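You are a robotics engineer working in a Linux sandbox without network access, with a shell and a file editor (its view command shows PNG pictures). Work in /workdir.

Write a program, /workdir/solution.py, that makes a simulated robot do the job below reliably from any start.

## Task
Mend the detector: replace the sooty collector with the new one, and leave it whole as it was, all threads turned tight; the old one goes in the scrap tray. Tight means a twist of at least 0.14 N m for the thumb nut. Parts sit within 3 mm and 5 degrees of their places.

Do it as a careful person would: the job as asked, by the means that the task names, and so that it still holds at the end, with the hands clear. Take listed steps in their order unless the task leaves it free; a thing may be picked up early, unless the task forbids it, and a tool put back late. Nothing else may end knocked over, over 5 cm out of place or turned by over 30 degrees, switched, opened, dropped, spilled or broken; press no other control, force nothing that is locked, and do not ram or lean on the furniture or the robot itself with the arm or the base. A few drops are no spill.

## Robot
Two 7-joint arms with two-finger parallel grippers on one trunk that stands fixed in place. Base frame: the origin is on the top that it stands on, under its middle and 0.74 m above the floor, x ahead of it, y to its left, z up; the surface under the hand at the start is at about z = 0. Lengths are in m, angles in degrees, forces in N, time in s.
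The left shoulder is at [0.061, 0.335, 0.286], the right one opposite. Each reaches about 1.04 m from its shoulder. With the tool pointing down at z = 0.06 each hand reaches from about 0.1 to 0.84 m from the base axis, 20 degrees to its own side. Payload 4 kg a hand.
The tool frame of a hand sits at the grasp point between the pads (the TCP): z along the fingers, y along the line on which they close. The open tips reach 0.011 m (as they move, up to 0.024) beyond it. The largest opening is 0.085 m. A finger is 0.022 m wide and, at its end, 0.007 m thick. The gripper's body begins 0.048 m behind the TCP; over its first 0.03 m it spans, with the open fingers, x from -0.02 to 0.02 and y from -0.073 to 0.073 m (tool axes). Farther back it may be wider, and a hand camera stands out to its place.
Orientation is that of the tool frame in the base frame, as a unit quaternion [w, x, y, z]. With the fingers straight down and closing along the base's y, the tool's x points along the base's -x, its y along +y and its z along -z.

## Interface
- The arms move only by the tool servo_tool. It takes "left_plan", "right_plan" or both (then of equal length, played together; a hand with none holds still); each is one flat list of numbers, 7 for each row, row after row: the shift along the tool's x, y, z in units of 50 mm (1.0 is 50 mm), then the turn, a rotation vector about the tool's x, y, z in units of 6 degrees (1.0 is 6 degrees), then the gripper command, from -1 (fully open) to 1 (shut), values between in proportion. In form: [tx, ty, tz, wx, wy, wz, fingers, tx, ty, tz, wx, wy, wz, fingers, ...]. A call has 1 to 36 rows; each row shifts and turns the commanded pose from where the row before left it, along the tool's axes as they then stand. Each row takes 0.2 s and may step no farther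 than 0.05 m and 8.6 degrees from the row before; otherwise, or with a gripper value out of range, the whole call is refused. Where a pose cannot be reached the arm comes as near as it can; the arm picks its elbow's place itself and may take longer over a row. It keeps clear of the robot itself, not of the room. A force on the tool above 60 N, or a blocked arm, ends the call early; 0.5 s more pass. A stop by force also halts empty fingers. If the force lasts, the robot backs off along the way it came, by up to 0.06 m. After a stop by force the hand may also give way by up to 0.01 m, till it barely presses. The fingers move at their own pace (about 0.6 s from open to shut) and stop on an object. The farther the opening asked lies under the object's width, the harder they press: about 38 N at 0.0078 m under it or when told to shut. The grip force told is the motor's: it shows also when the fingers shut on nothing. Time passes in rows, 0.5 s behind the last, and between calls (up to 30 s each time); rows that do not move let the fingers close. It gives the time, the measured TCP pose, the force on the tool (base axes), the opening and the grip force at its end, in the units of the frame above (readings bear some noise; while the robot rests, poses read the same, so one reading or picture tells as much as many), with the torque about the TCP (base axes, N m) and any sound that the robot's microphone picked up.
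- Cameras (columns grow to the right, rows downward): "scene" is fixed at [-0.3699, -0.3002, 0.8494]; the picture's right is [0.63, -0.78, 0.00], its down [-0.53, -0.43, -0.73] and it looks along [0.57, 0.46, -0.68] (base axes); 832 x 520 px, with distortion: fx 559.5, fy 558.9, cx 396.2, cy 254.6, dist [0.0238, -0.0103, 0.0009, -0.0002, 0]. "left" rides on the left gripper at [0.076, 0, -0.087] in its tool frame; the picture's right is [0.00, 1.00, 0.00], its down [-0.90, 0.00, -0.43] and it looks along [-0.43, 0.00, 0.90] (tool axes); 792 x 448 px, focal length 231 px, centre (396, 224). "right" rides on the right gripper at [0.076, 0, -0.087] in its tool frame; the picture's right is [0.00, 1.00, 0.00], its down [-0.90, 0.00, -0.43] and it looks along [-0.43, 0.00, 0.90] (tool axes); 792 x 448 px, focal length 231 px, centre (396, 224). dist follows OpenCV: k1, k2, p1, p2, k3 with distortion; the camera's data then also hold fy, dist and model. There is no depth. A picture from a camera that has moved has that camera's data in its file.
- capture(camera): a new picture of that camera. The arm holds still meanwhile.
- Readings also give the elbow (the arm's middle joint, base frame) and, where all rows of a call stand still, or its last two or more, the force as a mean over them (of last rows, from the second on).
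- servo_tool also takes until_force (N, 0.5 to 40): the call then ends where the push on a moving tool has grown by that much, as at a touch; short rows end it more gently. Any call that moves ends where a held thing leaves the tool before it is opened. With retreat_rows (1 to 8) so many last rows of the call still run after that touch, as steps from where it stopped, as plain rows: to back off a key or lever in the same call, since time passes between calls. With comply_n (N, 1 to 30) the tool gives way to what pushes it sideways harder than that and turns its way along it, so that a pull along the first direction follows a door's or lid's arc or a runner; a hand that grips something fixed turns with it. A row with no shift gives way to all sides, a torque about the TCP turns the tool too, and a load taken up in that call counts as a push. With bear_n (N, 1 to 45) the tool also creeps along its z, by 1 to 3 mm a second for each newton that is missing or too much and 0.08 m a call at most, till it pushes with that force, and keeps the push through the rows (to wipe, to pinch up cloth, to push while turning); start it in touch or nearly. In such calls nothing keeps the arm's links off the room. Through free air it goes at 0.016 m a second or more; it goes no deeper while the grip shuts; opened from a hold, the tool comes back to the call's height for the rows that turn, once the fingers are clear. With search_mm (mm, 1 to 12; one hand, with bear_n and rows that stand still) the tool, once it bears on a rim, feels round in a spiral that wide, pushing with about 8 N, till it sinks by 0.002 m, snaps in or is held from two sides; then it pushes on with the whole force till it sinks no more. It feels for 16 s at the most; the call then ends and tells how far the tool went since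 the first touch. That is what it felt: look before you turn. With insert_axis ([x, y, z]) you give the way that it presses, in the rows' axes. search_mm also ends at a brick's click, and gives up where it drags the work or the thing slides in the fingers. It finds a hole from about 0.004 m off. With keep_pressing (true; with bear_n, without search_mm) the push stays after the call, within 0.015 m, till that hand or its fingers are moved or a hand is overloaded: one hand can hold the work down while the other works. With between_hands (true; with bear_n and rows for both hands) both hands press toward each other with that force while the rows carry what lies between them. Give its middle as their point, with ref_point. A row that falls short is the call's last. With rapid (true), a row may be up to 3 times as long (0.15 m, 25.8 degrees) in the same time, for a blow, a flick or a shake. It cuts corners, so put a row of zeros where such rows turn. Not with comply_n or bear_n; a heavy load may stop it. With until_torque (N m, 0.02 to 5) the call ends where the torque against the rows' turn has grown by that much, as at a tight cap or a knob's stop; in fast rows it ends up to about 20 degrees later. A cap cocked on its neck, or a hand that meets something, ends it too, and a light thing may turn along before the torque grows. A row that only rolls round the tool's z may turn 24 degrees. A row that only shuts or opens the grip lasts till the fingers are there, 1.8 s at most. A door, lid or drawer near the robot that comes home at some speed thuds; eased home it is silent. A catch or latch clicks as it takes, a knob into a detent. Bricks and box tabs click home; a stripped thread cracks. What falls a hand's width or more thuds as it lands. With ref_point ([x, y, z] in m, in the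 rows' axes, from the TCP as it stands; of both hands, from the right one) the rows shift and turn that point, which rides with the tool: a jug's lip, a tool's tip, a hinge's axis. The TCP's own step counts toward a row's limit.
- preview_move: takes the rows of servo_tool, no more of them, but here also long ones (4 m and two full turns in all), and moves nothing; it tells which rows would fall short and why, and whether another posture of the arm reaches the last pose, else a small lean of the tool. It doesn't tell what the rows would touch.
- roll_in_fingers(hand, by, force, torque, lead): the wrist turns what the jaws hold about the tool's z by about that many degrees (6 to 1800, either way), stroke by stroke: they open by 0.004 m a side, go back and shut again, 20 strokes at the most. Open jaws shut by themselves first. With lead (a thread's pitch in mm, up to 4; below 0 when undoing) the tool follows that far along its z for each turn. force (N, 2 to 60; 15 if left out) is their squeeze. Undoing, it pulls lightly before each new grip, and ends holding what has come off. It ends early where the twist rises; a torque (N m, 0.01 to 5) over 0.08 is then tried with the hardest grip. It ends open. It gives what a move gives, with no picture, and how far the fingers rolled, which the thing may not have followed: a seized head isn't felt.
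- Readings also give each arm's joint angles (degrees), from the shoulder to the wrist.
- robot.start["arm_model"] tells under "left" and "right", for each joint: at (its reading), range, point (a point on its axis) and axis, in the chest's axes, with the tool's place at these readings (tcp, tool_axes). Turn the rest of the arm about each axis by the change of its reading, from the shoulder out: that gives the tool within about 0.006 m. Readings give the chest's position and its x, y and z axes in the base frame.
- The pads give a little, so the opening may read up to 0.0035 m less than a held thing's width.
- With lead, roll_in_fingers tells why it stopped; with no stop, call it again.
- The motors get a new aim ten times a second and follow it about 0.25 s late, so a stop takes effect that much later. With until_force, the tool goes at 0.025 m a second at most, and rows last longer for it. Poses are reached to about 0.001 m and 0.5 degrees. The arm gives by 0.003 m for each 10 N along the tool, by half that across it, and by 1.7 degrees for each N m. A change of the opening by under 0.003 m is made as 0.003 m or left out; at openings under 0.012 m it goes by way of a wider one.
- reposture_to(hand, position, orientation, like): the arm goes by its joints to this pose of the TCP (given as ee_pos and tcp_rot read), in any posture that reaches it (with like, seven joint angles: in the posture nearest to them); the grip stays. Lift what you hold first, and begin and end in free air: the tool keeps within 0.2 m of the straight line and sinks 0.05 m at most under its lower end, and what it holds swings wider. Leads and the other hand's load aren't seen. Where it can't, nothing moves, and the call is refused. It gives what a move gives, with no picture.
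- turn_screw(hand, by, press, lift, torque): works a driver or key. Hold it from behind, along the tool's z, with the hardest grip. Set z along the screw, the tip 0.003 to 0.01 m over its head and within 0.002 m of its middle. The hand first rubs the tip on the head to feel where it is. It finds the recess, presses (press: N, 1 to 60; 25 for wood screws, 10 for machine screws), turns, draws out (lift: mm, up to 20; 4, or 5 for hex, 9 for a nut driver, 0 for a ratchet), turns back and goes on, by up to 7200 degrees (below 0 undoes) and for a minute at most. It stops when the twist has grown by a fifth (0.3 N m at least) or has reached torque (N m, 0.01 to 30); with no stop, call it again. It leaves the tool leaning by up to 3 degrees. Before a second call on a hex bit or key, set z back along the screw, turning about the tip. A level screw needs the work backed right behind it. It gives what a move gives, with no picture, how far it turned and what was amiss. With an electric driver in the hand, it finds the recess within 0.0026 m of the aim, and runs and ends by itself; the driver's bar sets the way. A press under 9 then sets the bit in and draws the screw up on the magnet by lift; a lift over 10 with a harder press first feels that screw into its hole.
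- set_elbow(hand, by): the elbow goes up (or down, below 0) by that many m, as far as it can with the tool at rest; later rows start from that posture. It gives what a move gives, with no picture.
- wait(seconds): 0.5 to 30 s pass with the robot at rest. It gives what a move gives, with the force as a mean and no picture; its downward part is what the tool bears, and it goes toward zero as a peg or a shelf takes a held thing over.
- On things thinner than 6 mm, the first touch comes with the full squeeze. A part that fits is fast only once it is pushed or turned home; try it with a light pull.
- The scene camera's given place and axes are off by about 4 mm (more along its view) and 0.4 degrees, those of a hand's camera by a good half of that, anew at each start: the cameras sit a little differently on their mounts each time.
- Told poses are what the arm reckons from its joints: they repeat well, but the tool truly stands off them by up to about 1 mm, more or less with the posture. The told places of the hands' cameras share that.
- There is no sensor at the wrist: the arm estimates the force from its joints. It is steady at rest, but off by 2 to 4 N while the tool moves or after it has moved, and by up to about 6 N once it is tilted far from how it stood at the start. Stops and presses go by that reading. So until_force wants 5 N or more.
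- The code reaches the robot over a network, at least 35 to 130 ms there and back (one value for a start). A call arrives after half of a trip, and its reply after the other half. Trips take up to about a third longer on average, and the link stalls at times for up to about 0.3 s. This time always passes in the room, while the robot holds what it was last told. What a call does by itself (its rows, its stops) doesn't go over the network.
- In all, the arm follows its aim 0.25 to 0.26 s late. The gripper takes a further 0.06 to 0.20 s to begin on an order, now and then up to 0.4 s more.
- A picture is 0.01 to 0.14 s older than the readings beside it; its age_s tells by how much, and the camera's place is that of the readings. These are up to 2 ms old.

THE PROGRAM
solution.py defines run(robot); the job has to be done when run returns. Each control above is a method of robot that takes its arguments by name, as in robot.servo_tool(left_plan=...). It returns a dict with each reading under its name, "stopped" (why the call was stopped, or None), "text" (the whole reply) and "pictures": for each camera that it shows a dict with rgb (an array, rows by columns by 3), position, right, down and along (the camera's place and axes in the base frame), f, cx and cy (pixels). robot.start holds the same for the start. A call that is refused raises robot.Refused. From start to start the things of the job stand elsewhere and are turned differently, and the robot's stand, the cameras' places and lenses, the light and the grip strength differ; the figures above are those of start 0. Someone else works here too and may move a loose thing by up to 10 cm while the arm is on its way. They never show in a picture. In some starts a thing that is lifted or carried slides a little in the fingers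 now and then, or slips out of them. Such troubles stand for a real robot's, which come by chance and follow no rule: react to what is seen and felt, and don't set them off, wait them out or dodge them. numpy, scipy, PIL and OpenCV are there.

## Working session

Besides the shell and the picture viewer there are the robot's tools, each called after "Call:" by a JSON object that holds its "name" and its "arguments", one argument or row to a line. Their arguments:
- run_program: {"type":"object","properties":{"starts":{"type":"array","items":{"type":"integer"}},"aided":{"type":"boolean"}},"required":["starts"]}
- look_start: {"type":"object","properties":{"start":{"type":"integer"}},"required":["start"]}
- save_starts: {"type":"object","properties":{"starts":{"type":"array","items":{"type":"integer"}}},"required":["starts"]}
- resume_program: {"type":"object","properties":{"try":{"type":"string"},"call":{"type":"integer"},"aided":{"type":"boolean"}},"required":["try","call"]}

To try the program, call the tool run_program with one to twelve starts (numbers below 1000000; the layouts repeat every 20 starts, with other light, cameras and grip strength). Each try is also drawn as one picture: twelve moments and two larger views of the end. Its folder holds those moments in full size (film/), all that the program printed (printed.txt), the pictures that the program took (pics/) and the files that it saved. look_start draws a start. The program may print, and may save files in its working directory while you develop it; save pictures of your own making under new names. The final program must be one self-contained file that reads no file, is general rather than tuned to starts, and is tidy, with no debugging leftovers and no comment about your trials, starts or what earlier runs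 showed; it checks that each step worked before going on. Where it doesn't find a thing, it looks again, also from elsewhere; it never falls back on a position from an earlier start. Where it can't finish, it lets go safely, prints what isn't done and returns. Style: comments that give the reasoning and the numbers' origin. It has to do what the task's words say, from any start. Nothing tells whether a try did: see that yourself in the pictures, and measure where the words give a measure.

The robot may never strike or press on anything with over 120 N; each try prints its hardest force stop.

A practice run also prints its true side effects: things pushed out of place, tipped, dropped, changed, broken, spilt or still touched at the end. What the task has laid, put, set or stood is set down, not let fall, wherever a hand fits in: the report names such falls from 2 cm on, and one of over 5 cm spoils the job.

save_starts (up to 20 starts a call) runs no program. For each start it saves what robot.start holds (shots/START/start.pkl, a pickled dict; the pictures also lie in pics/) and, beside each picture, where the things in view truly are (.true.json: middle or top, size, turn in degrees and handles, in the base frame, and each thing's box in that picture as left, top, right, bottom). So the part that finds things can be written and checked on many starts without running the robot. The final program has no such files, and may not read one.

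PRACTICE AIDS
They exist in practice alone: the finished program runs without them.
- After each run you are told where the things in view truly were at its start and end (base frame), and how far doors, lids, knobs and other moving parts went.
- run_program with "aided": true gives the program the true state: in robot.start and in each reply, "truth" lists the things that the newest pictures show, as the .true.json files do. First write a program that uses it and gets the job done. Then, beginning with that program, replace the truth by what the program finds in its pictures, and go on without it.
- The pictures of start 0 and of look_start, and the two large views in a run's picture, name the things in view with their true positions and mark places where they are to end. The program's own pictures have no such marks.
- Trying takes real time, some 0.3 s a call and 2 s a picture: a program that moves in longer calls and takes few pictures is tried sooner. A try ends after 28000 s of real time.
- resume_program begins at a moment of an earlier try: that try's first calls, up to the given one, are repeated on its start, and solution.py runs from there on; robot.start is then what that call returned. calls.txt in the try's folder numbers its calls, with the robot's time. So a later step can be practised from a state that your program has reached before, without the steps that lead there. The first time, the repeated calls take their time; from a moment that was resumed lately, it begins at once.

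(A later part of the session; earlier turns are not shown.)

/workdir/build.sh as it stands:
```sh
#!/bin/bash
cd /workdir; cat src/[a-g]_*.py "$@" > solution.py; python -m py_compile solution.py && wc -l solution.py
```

```bash
cd /workdir; ./build.sh; awk 'length>120' solution.py; wc -l solution.py src/*.py; ls; ls dev; ls -d tries/* 2>/dev/null | tail -20
```

```text
1964 solution.py
  1964 solution.py
    64 src/a_head.py
    81 src/b_parts.py
   415 src/c_vision.py
   243 src/d_hand.py
   228 src/e_bench.py
   140 src/f_grasp.py
   793 src/g_job.py
  3928 total
__pycache__
build.sh
dev
pics
runs
shots
solution.py
src
src_old
start0
again.py
base.py
data.py
dead.py
drop.py
e1.py
e10.py
e11.py
e12.py
e13.py
e14.py
e15.py
e16.py
e17.py
e18.py
e2.py
e3.py
e4.py
e5.py
e6.py
e7.py
e8.py
e9.py
evalA.py
evalL.py
leadset.py
lg.sh
mkset.py
mock.py
mock_old.py
mont.py
reachmap.py
resume.py
shim.py
shim_old.py
strays.py
sum.sh
util.py
v1.py
v2.py
vis.py
```

```bash
cd /workdir; cat src/a_head.py src/b_parts.py src/d_hand.py
```

```text
"""Replace the sooty collector of the flame detector and put the detector together again.

From the bottom up the detector is: base, lower insulator ring, collector, upper ring, chimney,
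clamp plate and two thumb nuts. One hand takes it apart down to the collector, stands the parts on
bare table, sets the old collector into the scrap tray and builds the stack up again on the new one.
All places come from the camera on that hand. Lengths are in m and angles in degrees.
"""
from contextlib import suppress
from dataclasses import dataclass, field, replace
from functools import cached_property, lru_cache, partial
from itertools import product
from operator import itemgetter
from typing import NamedTuple

import cv2
import numpy as np
from scipy import ndimage
from scipy.optimize import least_squares
from scipy.spatial.transform import Rotation

UP = np.array([0.0, 0.0, 1.0])


class Failure(Exception):
    """A step that could not be done; the text says which."""


class Cornered(Failure):
    """The fingers can't get around a part where it is."""


class Lost(Exception):
    """The part is not, or no longer, between the fingers."""


def turn(yaw, tilt=0.0):
    """The rotation by `tilt` about y and then by `yaw` about z: it leans z toward that yaw."""
    (cy, ct), (sy, st) = np.cos(np.radians([yaw, tilt])), np.sin(np.radians([yaw, tilt]))
    return np.array([[cy * ct, -sy, cy * st], [sy * ct, cy, sy * st], [-st, 0.0, ct]])


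def heading(degrees):
    """The level unit vectors at these angles from the base's x."""
    a = np.radians(degrees)
    return np.stack([np.cos(a), np.sin(a), np.zeros_like(a)], axis=-1)


def wrap(degrees, period=360.0):
    return (degrees + period / 2) % period - period / 2


def unit(vectors):
    return vectors / np.maximum(np.linalg.norm(vectors, axis=-1, keepdims=True), 1e-12)


def raised(pose, z):
    """The same point, place or pose at another height."""
    return np.r_[pose[:2], z, pose[3:]]


def apart(a, b):
    """The distance of two points as seen from above."""
    return float(np.hypot(a[0] - b[0], a[1] - b[1]))


# ------------------------------------------------------------------------------------------------
# The parts. Sizes were measured with the hand camera and the jaws; heights count from a part's foot.
# A part's place is (x, y, z, yaw, tilt): the middle of its foot, and how its axis leans.
# ------------------------------------------------------------------------------------------------

@dataclass(frozen=True)
class Kind:
    sections: tuple    # coaxial cylinders as (radius, from, to); the jaws hold the last
    width: float       # what the jaws read when they hold it upright
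    reach: float       # how far below its top the fingertips may go, short of a shoulder or the table
    seat: float        # the height of its foot when it is in place on the detector
    channel: str       # the colour channel in which its top stands out
    rims: tuple = ()   # the edges of its top face: (radius, 1 if brighter outward, -1 if darker, 0 if either)
    foot_bore: float = 0.0
    tilts: tuple = (0.0,)   # at which it can rest: on its foot, on two of its edges, on its top
    propped: tuple = ()     # more tilts from which to look for it, as it may lean on something
    skin: str = ""     # the mask of a picture in which all of it stands out
    length: float = 0.0     # of the plate, which isn't round; its "radius" is half its width

    @property
    def height(self):
        return max(top for _, _, top in self.sections)

    @property
    def radius(self):
        return max(radius for radius, _, _ in self.sections)

    @property
    def size(self):
        return np.array([self.length, 2 * self.radius])

    @property
    def lid(self):
        """Its top face alone, for where the rest is hidden."""
        face = (self.rims[1][0], self.height - 0.001, self.height)
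        return replace(self, sections=(face,), foot_bore=0.0, skin="")

    def span(self, tilt):
        """How far it reaches below and above the middle of its foot at a tilt."""
        side, _, up = turn(0, tilt)[:, 2]
        corners = [h * up + s * radius * side for radius, *ends in self.sections for h in ends for s in (-1, 1)]
        return -min(corners), max(corners)

    def settled(self, tilt):
        """The tilt at which it comes to rest from this one."""
        return min(self.tilts, key=lambda rest: abs(rest - abs(tilt)))

    def resting(self, spot, yaw=0.0, tilt=0.0):
        """Its place when it rests with its middle over a spot (x, y, z) of a level face."""
        back = self.height / 2 * turn(yaw, tilt)[:2, 2]
        return np.array([*(spot[:2] - back), spot[2] + self.span(tilt)[0], yaw, tilt])

    def spot(self, place):
        """The reverse of `resting`."""
        ahead = self.height / 2 * turn(*place[3:])[:2, 2]
        return np.array([*(place[:2] + ahead), place[2] - self.span(place[4])[0]])


NUT = Kind(((0.006, 0, 0.006), (0.011, 0.004, 0.014)), width=0.0216, reach=0.0115, seat=0.090,
           channel="warm", rims=((0.0032, 1), (0.0105, -1)), foot_bore=0.0034, tilts=(0.0, 40.0, 90.0, 180.0),
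           skin="yellow")
PLATE = Kind(((0.021, 0, 0.010),), width=0.042, reach=0.0095, seat=0.080, channel="brass", length=0.128)
EDGEWISE = replace(PLATE, sections=((0.005, 0, 0.042),), width=0.010, reach=0.012)    # fallen onto its long edge
CHIMNEY = Kind(((0.022, 0, 0.030), (0.014, 0.020, 0.066)), width=0.028, reach=0.032, seat=0.050,
               channel="grey", rims=((0.0094, 1), (0.013, 0)), foot_bore=0.017, tilts=(0.0, 90.0, 102.5, 180.0),
               propped=(50.0, 140.0))
RING = Kind(((0.015, 0, 0.014),), width=0.0292, reach=0.012, seat=0.059,
            channel="grey", rims=((0.0082, 1), (0.0149, -1)), foot_bore=0.0082, tilts=(0.0, 90.0),
            propped=(33.0,))
SOOTY = Kind(((0.013, 0.008, 0.011), (0.008, 0, 0.044)), width=0.0152, reach=0.029, seat=0.048,
             channel="grey", rims=((0.00485, 1), (0.0076, 1)), foot_bore=0.005, tilts=(0.0, 98.5, 180.0),
             propped=(50.0, 140.0), skin="black")
COLLECTOR = replace(SOOTY, rims=((0.00485, 1), (0.0072, 0)), skin="detail")

BLOCK_SIZE, BLOCK_TOP = np.array([0.140, 0.066]), 0.030
STUD_OFFSET = 0.050       # each stud from the detector's axis
PIPE_OFFSET = 0.042       # the middle of each gas pipe from the line of the studs
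NUT_LOOSE = 0.096         # the foot of a nut that is off its thread and rests on the stud's plain tip
TRAY_SIZE, TRAY_RIM, TRAY_FLOOR = np.array([0.130, 0.100]), 0.026, 0.004


# ------------------------------------------------------------------------------------------------
# The hand. A pose is (x, y, z, yaw, pitch): fingers down, leaned by pitch about the line on which
# they close, then turned by yaw about the vertical. Yaw is not wrapped, as the wrist winds up.
# ------------------------------------------------------------------------------------------------

SHUT = 1.0
WIDEST = 0.085
TIPS = 0.024          # how far the fingertips reach beyond the TCP when they are nearly shut
PAD = 0.011           # half a finger's width
WRIST = 0.31          # how far behind the TCP the wrist's axes meet
CAMERA = np.array([0.076, 0.0, -0.087])     # its place in the hand's frame
LOW_ELBOW = 0.44      # the leaflet's height of 0.265, the arm's radius of 0.075 and 0.1 to spare
TOUCH = 6.0           # N; the force estimate wanders by 2 to 4 N while the arm moves
STROKE = 23.5         # degrees a row; a plain roll may have 24


def orientation(pose):
    return turn(pose[3], 180 + pose[4])


def wrist(pose):
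    return pose[:3] - WRIST * orientation(pose)[:, 2]


def yaws(start=0.0, step=15.0):
    """Yaws in steps from one, over all that the wrist might reach."""
    return wrap(start) + np.arange(-360, 361, step)


def between(start, end, step, degrees):
    """Evenly spaced poses from start (left out) to end."""
    count = max(np.linalg.norm((end - start)[:3]) / step, np.linalg.norm((end - start)[3:]) / degrees, 1)
    return list(np.linspace(start, end, int(np.ceil(count)) + 1)[1:])


def box_points(low, high, spacing=0.008):
    """Points all over the faces of a box."""
    lines = [np.linspace(a, b, int(np.ceil((b - a) / spacing)) + 1) for a, b in zip(low, high)]
    points = np.stack(np.meshgrid(*lines), axis=-1).reshape(-1, 3)
    return points[(np.isclose(points, low) | np.isclose(points, high)).any(axis=1)]


@lru_cache(maxsize=None)
def part_points(kind):
    """A part's surface in its own frame."""
    if kind.length:
        return box_points((*-kind.size / 2, 0.002), (*kind.size / 2, kind.height))
    return np.vstack([radius * heading(np.arange(0, 360, 30.0)) + h * UP
                      for radius, low, high in kind.sections for h in np.linspace(low, high, 4)])


@lru_cache(maxsize=200)
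def hand_points(opening):
    """The hand's surface in its own frame, by the robot's data sheet and a little generous.
    The pads are drawn 0.006 thicker inward, as nothing else may get between them and a part."""
    half = opening / 2
    arm = [0.047 * heading(np.arange(0, 360, 15.0)) - z * UP for z in np.arange(0.078, WRIST + 0.06, 0.025)]
    pad = box_points((-PAD, half - 0.006, -0.018), (PAD, half + 0.008, TIPS))
    return np.vstack([pad, pad * [1, -1, 1],
                      box_points((-0.02, -half - 0.031, -0.048), (0.02, half + 0.031, -0.018)),   # links
                      box_points((-0.02, -0.073, -0.09), (0.02, 0.073, -0.048)),                  # body
                      box_points((0.04, -0.047, -0.125), (0.095, 0.047, -0.078), 0.012),          # camera
                      *arm])


class Hand:
    def __init__(self, robot, side):
        self.robot, self.side = robot, side
        self.shoulder = np.array([0.061, 0.335 if side == "left" else -0.335, 0.286])
        model = robot.start["arm_model"][side]
        # The arms mirror each other: the last joint counts with the yaw on one, against it on the other.
        self.joint_sense = -np.sign(np.dot(model["axis"][6], model["tool_axes"][2]))
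        self.mount = np.zeros(8)
        self.table_colour = None
        self.fingers = -1.0
        self.holding = False
        self.wrist_offset = None
        self.read(robot.start)
        self.easy_joints, self.easy_offset = self.joints, self.wrist_offset      # elbow up, as at the start

    def read(self, reply):
        w, x, y, z = reply[self.side + "_tcp_rot"]
        self.axes = Rotation.from_quat([x, y, z, w]).as_matrix()
        yaw = np.degrees(np.arctan2(-self.axes[0, 1], self.axes[1, 1]))
        pitch = np.degrees(np.arctan2(self.axes[2, 0], -self.axes[2, 2]))
        self.pose = np.r_[reply[self.side + "_ee_pos"], yaw, pitch]
        # The last joint tells which of the yaws a full turn apart this is.
        self.joints = reply[self.side + "_joint angles"]
        joint = self.joint_sense * self.joints[6]
        if self.wrist_offset is not None:
            self.pose[3] += 360 * round((joint - self.wrist_turn(self.pose)) / 360)
        self.wrist_offset = joint - self.pose[3] + self.swing(self.pose)
        self.opening = reply[self.side + "_opening"]
        self.elbow = reply[self.side + "_elbow"]
        self.stopped = reply.get("stopped")

    def look(self):
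        self.read(self.robot.wait(seconds=0.5))     # the arm creeps on for a moment after a move
        picture = self.robot.capture(camera=self.side)["pictures"][self.side]
        view = View(picture, self.pose[:3], self.mount, self.table_colour)
        self.table_colour = view.table_colour
        return view

    def row(self, shift=(0, 0, 0), degrees=(0, 0, 0)):
        return [float(v) for v in (*np.divide(shift, 0.05), *np.divide(degrees, 6.0), self.fingers)]

    def roll(self, degrees, rate):
        count = int(abs(degrees) / (rate + 1e-9)) + 1
        return [self.row(degrees=(0, 0, degrees / count))] * count

    def rows_through(self, poses):
        position, axes, rows = self.pose[:3], self.axes, []
        # A push may have rolled the hand sideways, which no pose describes; that is undone first.
        askew = Rotation.from_matrix(axes.T @ orientation(self.pose)).as_rotvec(degrees=True)
        if np.linalg.norm(askew) > 1:
            count = int(np.linalg.norm(askew) / 7.5) + 1
            axes, rows = orientation(self.pose), [self.row(degrees=askew / count)] * count
        for pose in poses:
            goal = orientation(pose)
            rows.append(self.row(axes.T @ (pose[:3] - position),
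                                 Rotation.from_matrix(axes.T @ goal).as_rotvec(degrees=True)))
            position, axes = pose[:3], goal
        return rows

    def play(self, rows, **options):
        """Run the rows; True if the robot ended them early."""
        for first in range(0, len(rows), 36):
            plan = [value for row in rows[first:first + 36] for value in row]
            self.read(self.robot.servo_tool(**{self.side + "_plan": plan}, **options))
            if self.holding and (self.opening < 0.005 or "left the tool" in (self.stopped or "")):
                self.holding = False
                raise Lost
            if self.stopped:
                return True
        return False

    def move(self, *corners):
        """Through free air, resting for a row at each corner so that it isn't cut. A load goes at
        0.1 m a second, so that it would fall on the spot rather than roll away."""
        poses, step = [self.pose], 0.02 if self.holding else 0.04
        for corner in corners:
            if len(poses) == 1 or not np.allclose(corner, poses[-1]):
                poses += between(poses[-1], corner, step, 7.5) + [corner]
        rows = self.rows_through(poses[1:])
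        # When the hand leans, the arm may let its elbow sink, by some 0.01 a row, so that is watched.
        leaning = max(abs(pose[4]) for pose in poses) > 20
        stride = 4 if leaning else len(rows)
        for first in range(0, len(rows), stride):
            if leaning and self.elbow[2] < LOW_ELBOW:
                with suppress(self.robot.Refused):
                    self.read(self.robot.set_elbow(hand=self.side, by=0.1))
            if self.play(rows[first:first + stride]):
                raise Failure(f"the arm was stopped on its way: {self.stopped}")

    def feel(self, z, force=TOUCH, step=0.003, over=None):
        """Straight up or down to z, above the pose `over`; True if it met something before."""
        goal = raised(self.pose if over is None else over, z)
        return self.play(self.rows_through(between(self.pose, goal, step, 7.5)), until_force=force)

    def set_opening(self, opening):
        """Shut with the full force for None, else go to that opening."""
        self.holding = False
        fingers = SHUT if opening is None else 1 - 2 * min(opening / WIDEST, 1)
        if fingers != self.fingers:
            self.fingers = fingers
            self.play([self.row()])

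    def grips(self):
        """Whether something is between the shut fingers; empty ones would close within 0.6 s."""
        self.play([self.row()] * 3)
        self.holding = self.opening > 0.005
        return self.holding

    def twist(self, degrees, rate=STROKE, **options):
        """Shut the fingers and roll the wrist, above 0 the way that tightens; returns how far."""
        start, self.fingers, self.holding = self.pose[3], SHUT, True
        self.play([self.row()] + self.roll(degrees, rate), **options)
        return start - self.pose[3]

    def wind_back(self, pose, opening):
        """Open the fingers and roll back to a pose. They are centred on it only afterwards, as
        the pose that is read in or right after a grip is a strained one."""
        self.set_opening(opening)
        if self.play(self.roll(self.pose[3] - pose[3], STROKE)):
            raise Failure(f"the wrist was stopped: {self.stopped}")
        self.move(pose)

    def regain_posture(self):
        """Go by the joints to the easy posture, with the TCP where it is and the last joint at its middle."""
        pose = np.r_[self.pose[:3], self.swing(self.pose) - self.easy_offset, 0.0]
        x, y, z, w = Rotation.from_matrix(orientation(pose)).as_quat().tolist()
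        with suppress(self.robot.Refused):
            reply = self.robot.reposture_to(hand=self.side, position=pose[:3].tolist(), orientation=[w, x, y, z],
                                            like=[*self.easy_joints[:6], 0.0])
            self.wrist_offset = self.easy_offset
            self.read(reply)

    def can_follow(self, corners):
        """Whether the robot itself finds the whole way in reach and clear of its own body."""
        poses = [self.pose]
        for corner in corners:
            poses += between(poses[-1], corner, 0.08, 35.0)
        plan = [value for row in self.rows_through(poses[1:]) for value in row]
        try:
            return "fall short" not in self.robot.preview_move(**{self.side + "_plan": plan})["text"]
        except self.robot.Refused:
            return False

    def swing(self, pose):
        return np.degrees(np.arctan2(pose[1] - self.shoulder[1], pose[0] - self.shoulder[0]))

    def wrist_turn(self, pose):
        """The last joint's angle to expect at a pose: it makes up for the arm's swing as well."""
        return self.wrist_offset + pose[3] - self.swing(pose)

    def stretch(self, pose):
        """How far the wrist is from the shoulder; the elbow allows 0.243 to 0.73."""
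        return np.linalg.norm(wrist(pose) - self.shoulder)

    def tuck(self, pose):
        """How far the wrist bends the fingers under while the elbow is up, for an upper arm of 0.42 and
        a forearm of 0.314. Rather than bend them the other way, the arm drops its elbow."""
        stretch = self.stretch(pose)
        fingers = orientation(pose)[:, 2] @ (wrist(pose) - self.shoulder) / stretch
        forearm = (stretch ** 2 + 0.314 ** 2 - 0.42 ** 2) / (2 * stretch * 0.314)
        return np.degrees(np.subtract(*np.arccos(np.clip([fingers, forearm], -1, 1))))

    def may_reach(self, pose):
        """A quick guess before the robot is asked."""
        return 0.255 < self.stretch(pose) < 0.68 and abs(self.wrist_turn(pose)) < 155

    def strain(self, pose):
        """0 for an easy pose. It grows toward the last joint's ends and near the shoulder, where the
        elbow has to swing low or wildly, and where the hand leans back toward the post."""
        wound = abs(self.easy_offset + pose[3] - self.swing(pose))
        return (max(wound - 110, 0) / 30 + 50 * max(0.31 - self.stretch(pose), 0) + max(-15 - self.tuck(pose), 0) / 10
                + 0.4 * abs(pose[4]) * max(0.2 - wrist(pose)[0], 0))

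    def is_over(self, pose):
        """Where a pose is out of reach, the arm comes as near as it can without reporting a stop."""
        return apart(self.pose, pose) < 0.005 and np.abs(self.pose - pose)[3:].max() < 4
```

```bash
cd /workdir; cat src/e_bench.py src/f_grasp.py
```

```text
# ------------------------------------------------------------------------------------------------
# The bench: what stands where, as a map of heights that the hand has to stay above.
# ------------------------------------------------------------------------------------------------

@dataclass(eq=False)
class Part:
    kind: Kind
    name: str
    place: np.ndarray          # where it was last seen or set down
    seated: bool = True        # in its place on the detector
    seat_yaw: float = 0.0      # the yaw that it had there
    tried: list = field(default_factory=list)      # where it has been sought since it was last held
    awkward: list = field(default_factory=list)    # spots from which it could only be moved elsewhere

    @property
    def spot(self):
        return self.kind.spot(self.place)

    @property
    def top(self):
        return self.place[2] + self.kind.span(self.place[4])[1]

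    @property
    def surface(self):
        return part_points(self.kind) @ turn(*self.place[3:]).T + self.place[:3]


class Clearance:
    """How far a set of points stays from everything in a map of heights."""

    # Margins, and what each adds to the cost of a pose.
    COSTS = {0.0: 14, 0.002: 7.5, 0.004: 3.8, 0.007: 2.1, 0.010: 1.5, 0.015: 1}

    def __init__(self, bench, without):
        self.patch, heights = bench.patch, np.maximum(bench.heights(without), bench.keep_out)
        grown = [cv2.dilate(heights, self.patch.disc(margin)) for margin in self.COSTS]
        # With no margin at all, a wall gets the benefit of the doubt as well.
        grown[0] = np.maximum(bench.known_heights(without), cv2.erode(bench.unknown, self.patch.disc(0.008)))
        # No margin is kept from the table and the tray's floor, since parts are set down on them.
        self.maps = np.dstack([np.where(g > TRAY_FLOOR + 0.001, g + margin, -0.001)
                               for g, margin in zip(grown, self.COSTS)])

    def of(self, points, pose):
        """The widest margin that these points of the hand's frame keep at a pose; -1 if they collide."""
        placed = points @ orientation(pose).T + pose[:3]
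        kept = (self.patch.lookup(self.maps, placed) < placed[:, 2:]).all(axis=0)
        return max([-1.0] + [margin for margin, ok in zip(self.COSTS, kept) if ok])


class Bench:
    def __init__(self, centre, yaw):
        self.patch = Patch((0.15, 0.0), 0.6, 0.002)
        self.centre, self.yaw = centre, yaw        # the detector's axis and the line of its studs
        self.pipes = self.pipes_on(1) + self.pipes_on(-1)      # till it is seen which side has them
        self.tray = None                           # (point, yaw)
        self.parts = []
        self.bare = np.zeros(self.patch.xy.shape[:2], bool)
        self.unknown = np.zeros(self.bare.shape, np.float32)
        self.keep_out = np.float32(0)              # heights that a lost part may reach, wherever it is

    @property
    def studs(self):
        return [self.centre + side * STUD_OFFSET * heading(self.yaw)[:2] for side in (-1, 1)]

    def pipes_on(self, side):
        """The middles of the two brass gas pipes, if they stick out of this side of the block."""
        return [self.centre + turn(self.yaw)[:2, :2] @ (along, side * PIPE_OFFSET) for along in (-0.03, 0.03)]

    def find_pipes(self, views):
        def brass(pipes):
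            return sum(np.nansum(view.sample("brass", np.c_[pipes, [0.016] * 2][None])) for view in views)

        self.pipes = max(map(self.pipes_on, (1, -1)), key=brass)

    def distance(self, centre, size=(0, 0), yaw=0.0):
        """From each cell to a rectangle, or to a point."""
        local = (self.patch.xy - centre[:2]) @ turn(yaw)[:2, :2]
        return np.linalg.norm(np.maximum(np.abs(local) - np.divide(size, 2), 0), axis=-1)

    def distance_to(self, part):
        kind, (yaw, tilt) = part.kind, part.place[3:]
        if kind.length:
            return self.distance(part.place, kind.size, yaw)
        if tilt > 80 and tilt < 110:
            return self.distance(part.spot, (kind.height, 2 * kind.radius), yaw)
        return np.maximum(self.distance(part.spot) - kind.radius, 0)

    def distance_to_tray(self):
        return self.distance(self.tray[0], TRAY_SIZE, self.tray[1])

    def in_tray(self):
        return self.distance(self.tray[0], TRAY_SIZE - 0.012, self.tray[1]) == 0

    def known_heights(self, without=()):
        heights = np.zeros(self.bare.shape, np.float32)

        def add(height, distance, radius=0.0):
            covered = distance <= radius + self.patch.step / 2
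            heights[covered] = np.maximum(heights[covered], height)

        # The robot: the post's foot, plate and mast, and the feet of both arms.
        add(0.07, self.distance((0.005, 0)), 0.05)
        add(0.10, self.distance((-0.02, 0), (0.19, 0.06)))
        add(0.60, self.distance((-0.045, 0), (0.10, 0)), 0.018)
        for side in (-1, 1):
            add(0.60, self.distance((0.061, side * 0.335)), 0.048)
        # The detector: block, ears, socket, gas pipes and studs.
        add(BLOCK_TOP, self.distance(self.centre, BLOCK_SIZE, self.yaw))
        add(0.010, self.distance(self.centre, (0.184, 0.022), self.yaw))
        add(0.056, self.distance(self.centre), 0.022)
        for pipe in self.pipes:
            add(0.021, self.distance(pipe, (0.011, 0.018), self.yaw))
        for stud in self.studs:
            add(0.099, self.distance(stud), 0.004)
        if self.tray:
            add(TRAY_RIM, self.distance_to_tray())
            heights[self.in_tray()] = TRAY_FLOOR
        for part in self.parts:
            if part not in without:
                add(part.top, self.distance_to(part))
        return heights

    def height_under(self, part, point):
        """The top of what stands at a point, leaving out the part itself."""
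        return float(self.known_heights((part,))[self.distance(point) < 0.008].max(initial=0))

    def perch(self, part):
        """The heights that a part may reach which was lost over the detector and may have stayed on it."""
        near = (self.distance(part.place) < part.kind.radius + 0.03) & (apart(part.place, self.centre) < 0.06)
        return np.float32(near * (self.height_under(part, part.place) + part.kind.height))

    def heights(self, without=()):
        return np.maximum(self.known_heights(without), self.unknown)

    def hidden(self, points, eye, heights):
        """Which of these points lie in or behind something, as seen from the eye."""
        sights = (points + share * (eye - points) for share in np.arange(0, 0.75, 0.015))
        return np.any([self.patch.lookup(heights, sight) > sight[..., 2] for sight in sights], axis=0)

    def map_table(self, view):
        """Find the bare table. Whatever else is large and not a known thing counts as a wall that
        leans back like the leaflet, which stands 0.265 high and 20 degrees off the vertical."""
        known = self.known_heights()
        # Both the detector and the tray stand on it, and either may be cut off from the other.
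        around = np.minimum(self.distance(self.centre, (0.184, 0.064), self.yaw), self.distance_to_tray())
        self.bare = bare_table(view, self.patch, (around > 0.01) & (around < 0.03)) & (known == 0)
        explained = self.hidden(self.patch.at(0.0), view.eye, known)
        explained = cv2.dilate(np.uint8(explained), self.patch.disc(0.008)) > 0
        walls = cv2.morphologyEx(np.uint8(~self.bare & ~explained), cv2.MORPH_OPEN, self.patch.disc(0.03))
        # A small part and a shadow can make a blot of 0.07 together; a wall is over 0.12 each way.
        _, labels, stats, _ = cv2.connectedComponentsWithStats(walls)
        walls[stats[labels, cv2.CC_STAT_AREA] < (0.12 / self.patch.step) ** 2] = 0
        # Its side edges are upright, so depth along y counts tenfold. Blur and shadow end the plain
        # table at least 0.008 before its foot.
        depth = ndimage.distance_transform_edt(walls, sampling=(10, 1)) * self.patch.step - 0.008
        self.unknown = np.clip(depth * np.tan(np.radians(73)), 0, 0.275).astype(np.float32)
        # The pipes point to the room's wall, 0.54 away. On the other side the table merely ends.
        behind = (self.patch.xy - self.centre) @ np.mean(self.pipes - self.centre, axis=0) / PIPE_OFFSET
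        self.unknown[behind > 0.47] = 1.0
        self.unknown[behind < -0.01] = 0.0

    def room(self, load):
        """For each cell, how far the free table reaches around it."""
        room = cv2.distanceTransform(np.uint8(self.bare), cv2.DIST_L2, 5) * self.patch.step
        # A part has to stay on the map even if someone moves it by 0.1.
        room = np.minimum(room, 0.48 - self.distance(self.patch.xy.mean(axis=(0, 1))))
        room = np.minimum(room, self.distance_to_tray() - 0.01)
        for part in self.parts:
            if not part.seated and part is not load:
                # The open fingers and their links need 0.025 beside a part to take it again.
                room = np.minimum(room, self.distance_to(part) - 0.02)
        return room

    def seats(self, part):
        """The points over which a part belongs, the studs or the detector's axis, if they are free."""
        rivals = [p for p in self.parts if p.seated and p is not part and p.kind.seat == part.kind.seat]
        return [seat for seat in (self.studs if part.kind is NUT else [self.centre])
                if all(apart(seat, p.place) > 0.01 for p in rivals)]

    def footings(self, part, point, within, step):
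        """The spots near a point on which a lost part may rest: on the table, in the tray, on the
        block or the plate, or anywhere along the way down to its seat."""
        others = [p for p in self.parts if p is not part]
        heights = self.known_heights((part,))
        levels = np.float32([TRAY_FLOOR, BLOCK_TOP] + [p.top for p in others if p.kind is PLATE])
        floor, needs = heights * np.isin(heights, levels), 0.6 * part.kind.radius
        # Ears, pipes and the tray's rim are drawn too large to rule a spot out.
        free = cv2.dilate(heights, self.patch.disc(needs)) < np.maximum(floor, TRAY_RIM) + 0.001
        free &= self.unknown < 0.03
        for other in others:
            free &= (self.distance_to(other) > needs) | (other.kind is PLATE)
        spots = Patch(point, within, step).spots(0.0)
        spots[:, 2] = self.patch.lookup(floor, spots)
        spots = spots[self.patch.lookup(free, spots)]
        # What lies half on a parked plate has its other end on the table.
        found = [spots, spots[np.isclose(spots[:, 2], PLATE.height, atol=0.003)] * [1, 1, 0]]
        for seat in self.seats(part):
            if apart(seat, point) < within:
                top = max(self.height_under(part, seat), part.kind.seat)
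                heights = np.arange(part.kind.seat, top + 0.002, 0.003)
                found.append(Patch(seat, 0.005, step).spots(*heights))
                if apart(seat, point) < part.kind.height / 2 and point[2] >= part.kind.seat - 0.003:
                    found.append(Patch(seat, part.kind.height / 2, 0.002).spots(*heights))      # hanging askew
        return np.vstack(found)

    def worth_matching(self, part, view):
        """The footings of a part on which a picture would show it, and doesn't show bare table."""
        spots = self.footings(part, view.eye, 0.3, 0.002)
        middles = spots + part.kind.height / 2 * UP
        # The line of sight is followed from where it leaves the part, which may sit around another.
        hidden = self.hidden(middles + part.kind.radius * unit(view.eye - middles), view.eye, self.heights((part,)))
        bare = self.patch.lookup(bare_table(view, self.patch, self.bare), spots) & (spots[:, 2] == 0)
        return spots[view.shows(middles) & ~bare & ~hidden]

    def concealed(self, part, poses):
        """For each pose of the hand, the share of a part that other things would hide from the camera."""
        eyes = np.reshape([pose[:3] + orientation(pose) @ CAMERA for pose in poses], (-1, 3))
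        points = part.spot + part.kind.radius * (UP + heading(np.arange(0, 360, 90.0)))
        return self.hidden(points, eyes[:, None], self.heights((part,))).mean(axis=1)

    def misses(self, part, view):
        """Whether a picture shows bare table where a part was left standing on it."""
        if part.seated or part.place[4] or part.place[2] > TRAY_FLOOR / 2 or apart(part.place, view.eye) > 0.25:
            return False
        top = raised(part.place[:3], part.top)
        in_sight = view.shows(top) and not self.hidden(top, view.eye, self.known_heights((part,)))
        return in_sight and vanished(view, part.kind, part.place)

# ------------------------------------------------------------------------------------------------
# Ways to hold a part. One that has fallen over is stood up by taking it with the hand leaning one
# way and setting it down with the hand leaning the other; one on its head takes two such turns.
# ------------------------------------------------------------------------------------------------

LEANS = np.arange(-48, 67, 6.0)     # beyond these the camera, or the wrist, would meet the table
PLAY = 0.009                        # between a part and each open finger; ample for one seen from near


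class Option(NamedTuple):
    """A pose that the hand might go to."""
    cost: float
    pose: np.ndarray
    gap: float = 0.0       # the opening that has to fit in there, if not the present one
    tilt: float = 0.0      # for a grasp: the tilt at which the part is then to be set down
    rough: bool = False    # for a grasp: only good for moving the part to free table


def gap_for(kind, tilt=0.0):
    return (2 * kind.radius if tilt else kind.width) + 2 * PLAY


@lru_cache(maxsize=None)
def hold(kind, tilt, lean, goal):
    """The deepest hold that keeps the tips off the table both now and with the part turned to the
    tilt `goal`: the TCP from the part's foot, in the hand's yaw, and the length that the pads cover."""

    def lowest_tcp(part_tilt, pitch):
        below, above = kind.span(part_tilt)
        tips = 0.0015 - below if part_tilt % 180 else above - kind.reach
        return tips + TIPS * np.cos(np.radians(pitch)) + PAD * abs(np.sin(np.radians(pitch)))

    axes, axis = turn(0, 180 + lean), turn(0, tilt)[:, 2]
    if goal == tilt:
        # With no turn to make, the pads are centred on the stretch that they may hold.
        middle = kind.reach / 2 if abs(tilt) == 180 else kind.height - kind.reach / 2
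        direction, value = axes[:, 0], axes[:, 0] @ axis * middle
    else:
        # A part that is only laid on its side may drop the last 0.003, which makes the hold deeper.
        direction, value = turn(0, goal - tilt)[2], lowest_tcp(goal, lean + goal - tilt) - 0.003 * (goal != 0)
    tcp = np.linalg.solve([UP, (0, 1, 0), direction], [lowest_tcp(tilt, lean), 0, value])
    held = (np.outer(np.arange(*kind.sections[-1][1:], 0.0005), axis) - tcp) @ axes
    return tcp, 0.0005 * np.sum((np.abs(held[:, 0]) < PAD) & (held[:, 2] < TIPS))


def grasps(kind, place, pitch):
    """The ways to take a part. Best is one that has it upright with the hand at `pitch` and, on the
    table, at the part's own yaw, as the hand then retraces the poses in which it brought it there."""
    options = []
    if place[4] not in kind.tilts:
        return options
    for sense in (1, -1) if place[4] else (1,):
        tilt = sense * place[4]
        if place[4] % 180:
            turned = yaws(place[3] + 90 * (1 - sense), 360)
        else:
            turned = yaws(place[3], 180 if kind.length else 15)
        for lean, goal in product(LEANS, [sense * lower for lower in kind.tilts if lower < place[4] - 35] + [tilt]):
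            put = lean + goal - tilt
            if LEANS[0] <= put <= LEANS[-1]:
                tcp, covered = hold(kind, tilt, lean, goal)
                if tilt:
                    # Each further turn or move costs 10; a short hold is a weak one.
                    cost = 10 * (goal != 0) + 10 * (goal == tilt) + max(abs(lean), abs(put)) / 30
                    cost += 0.02 / max(covered, 0.001)
                else:
                    cost = abs(lean - pitch) / 10 + 3 * (lean != pitch)
                options += [Option(cost + 0.7 * (place[2] < TRAY_RIM and abs(wrap(yaw - place[3])) > 1),
                                   np.r_[place[:3] + turn(yaw) @ tcp, yaw, lean], gap_for(kind, tilt), goal)
                            for yaw in turned if covered > 0.0045]
    return options


def rough_grasps(part):
    """Ways to get hold of a part that is cornered or leans on something: from any side, and if need
    be by one end, with little play, or with only the tips of the pads or their edges."""
    kind, place, surface, spot = part.kind, part.place, part.surface, part.spot
    top, lying = part.top, place[4] % 180 != 0 or kind is PLATE
    middle = raised(spot, (spot[2] + top) / 2 if lying else top - 0.007)
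    slides = (0, -0.025, 0.025, -0.05, 0.05) if kind.length else (0, -0.012, 0.012) if top > 0.024 and lying else [0]
    options = []
    for yaw, slide in product(yaws(place[3]), slides):
        aim = middle + slide * heading(place[3])
        width = 2 * np.abs((surface[surface[:, 2] > aim[2] - 0.012] - aim) @ heading(yaw + 90)).max()
        # The jaws turn a part that they meet askew, which takes room; along or across it stays put.
        askew = abs(np.sin(np.radians(2 * (yaw - place[3])))) * (lying or kind is EDGEWISE)
        for lean, depth, aside, play in product(LEANS[::2], (0.010, 0.003), (0.0, -0.007, 0.007), (PLAY, 0.004)):
            cos, sin, _ = heading(lean)
            # How far the tips pass the aim, with their lower corner 0.0015 over what the part rests on.
            past = min(depth, (aim[2] - spot[2] - 0.0015 - PAD * abs(sin) + aside * sin) / cos)
            if past > 0.002 and width + 2 * play < WIDEST:
                cost = 3 * askew + 60 * abs(slide) + 4 * (aside != 0) + 2 * (play != PLAY)
                cost += 0.012 / past + abs(lean) / 30
                pose = np.r_[aim + turn(yaw, 180 + lean) @ (aside, 0, past - TIPS), yaw, lean]
                options.append(Option(cost, pose, round(width + 2 * play, 3), place[4], rough=True))
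    return options


def touches(part):
    """Ways to set the lower edge of the shut fingertips on top of a part; on the plate, between its holes."""
    slides = (-0.03, 0.03, -0.058, 0.058) if part.kind.length else [0.0]
    options = []
    for slide, yaw, lean in product(slides, yaws(0, 30), LEANS[::2]):
        tip = turn(yaw, 180 + lean) @ (-PAD * np.sign(lean), 0, TIPS)
        point = raised(part.spot, part.top) + slide * heading(part.place[3])
        options.append(Option(abs(lean) / 15 + 40 * abs(slide), np.r_[point - tip, yaw, lean]))
    return options


@dataclass
class Load:
    """A part in the hand."""
    part: Part
    foot: np.ndarray       # the middle of its foot in the hand's frame
    yaw: float             # its yaw less the hand's
    pitch: float           # the hand's pitch at which it stands upright
    tilt: float = 0.0      # at which it is to be set down
    exact: bool = False    # measured on the table and taken straight from above, so fit to be put in
    edgewise: bool = False     # the plate on its edge; `foot` is then where it will lie once tipped over

    def place(self, pose):
        return np.r_[pose[:3] + orientation(pose) @ self.foot, pose[3] + self.yaw, pose[4] - self.pitch]

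    def pose(self, spot, yaw):
        """The hand's pose, at this yaw, in which the part rests on a spot."""
        pose = np.r_[self.part.kind.resting(np.array(spot), yaw, self.tilt)[:4], self.pitch + self.tilt]
        pose[:3] -= orientation(pose) @ self.foot
        return pose

    def released(self, pose):
        """Its place once it is let go in this pose."""
        kind, yaw = self.part.kind, pose[3] + (self.yaw if self.tilt == 0 else 180 * (self.tilt < 0))
        return kind.resting(kind.spot(self.place(pose)), yaw, kind.settled(self.tilt))

    def points(self, slide=0.0):
        """Its surface in the hand's frame, and again slid down the fingers."""
        points = part_points(self.part.kind) @ turn(0, 180 + self.pitch) + self.foot
        return np.vstack([points, points + slide * UP])
```

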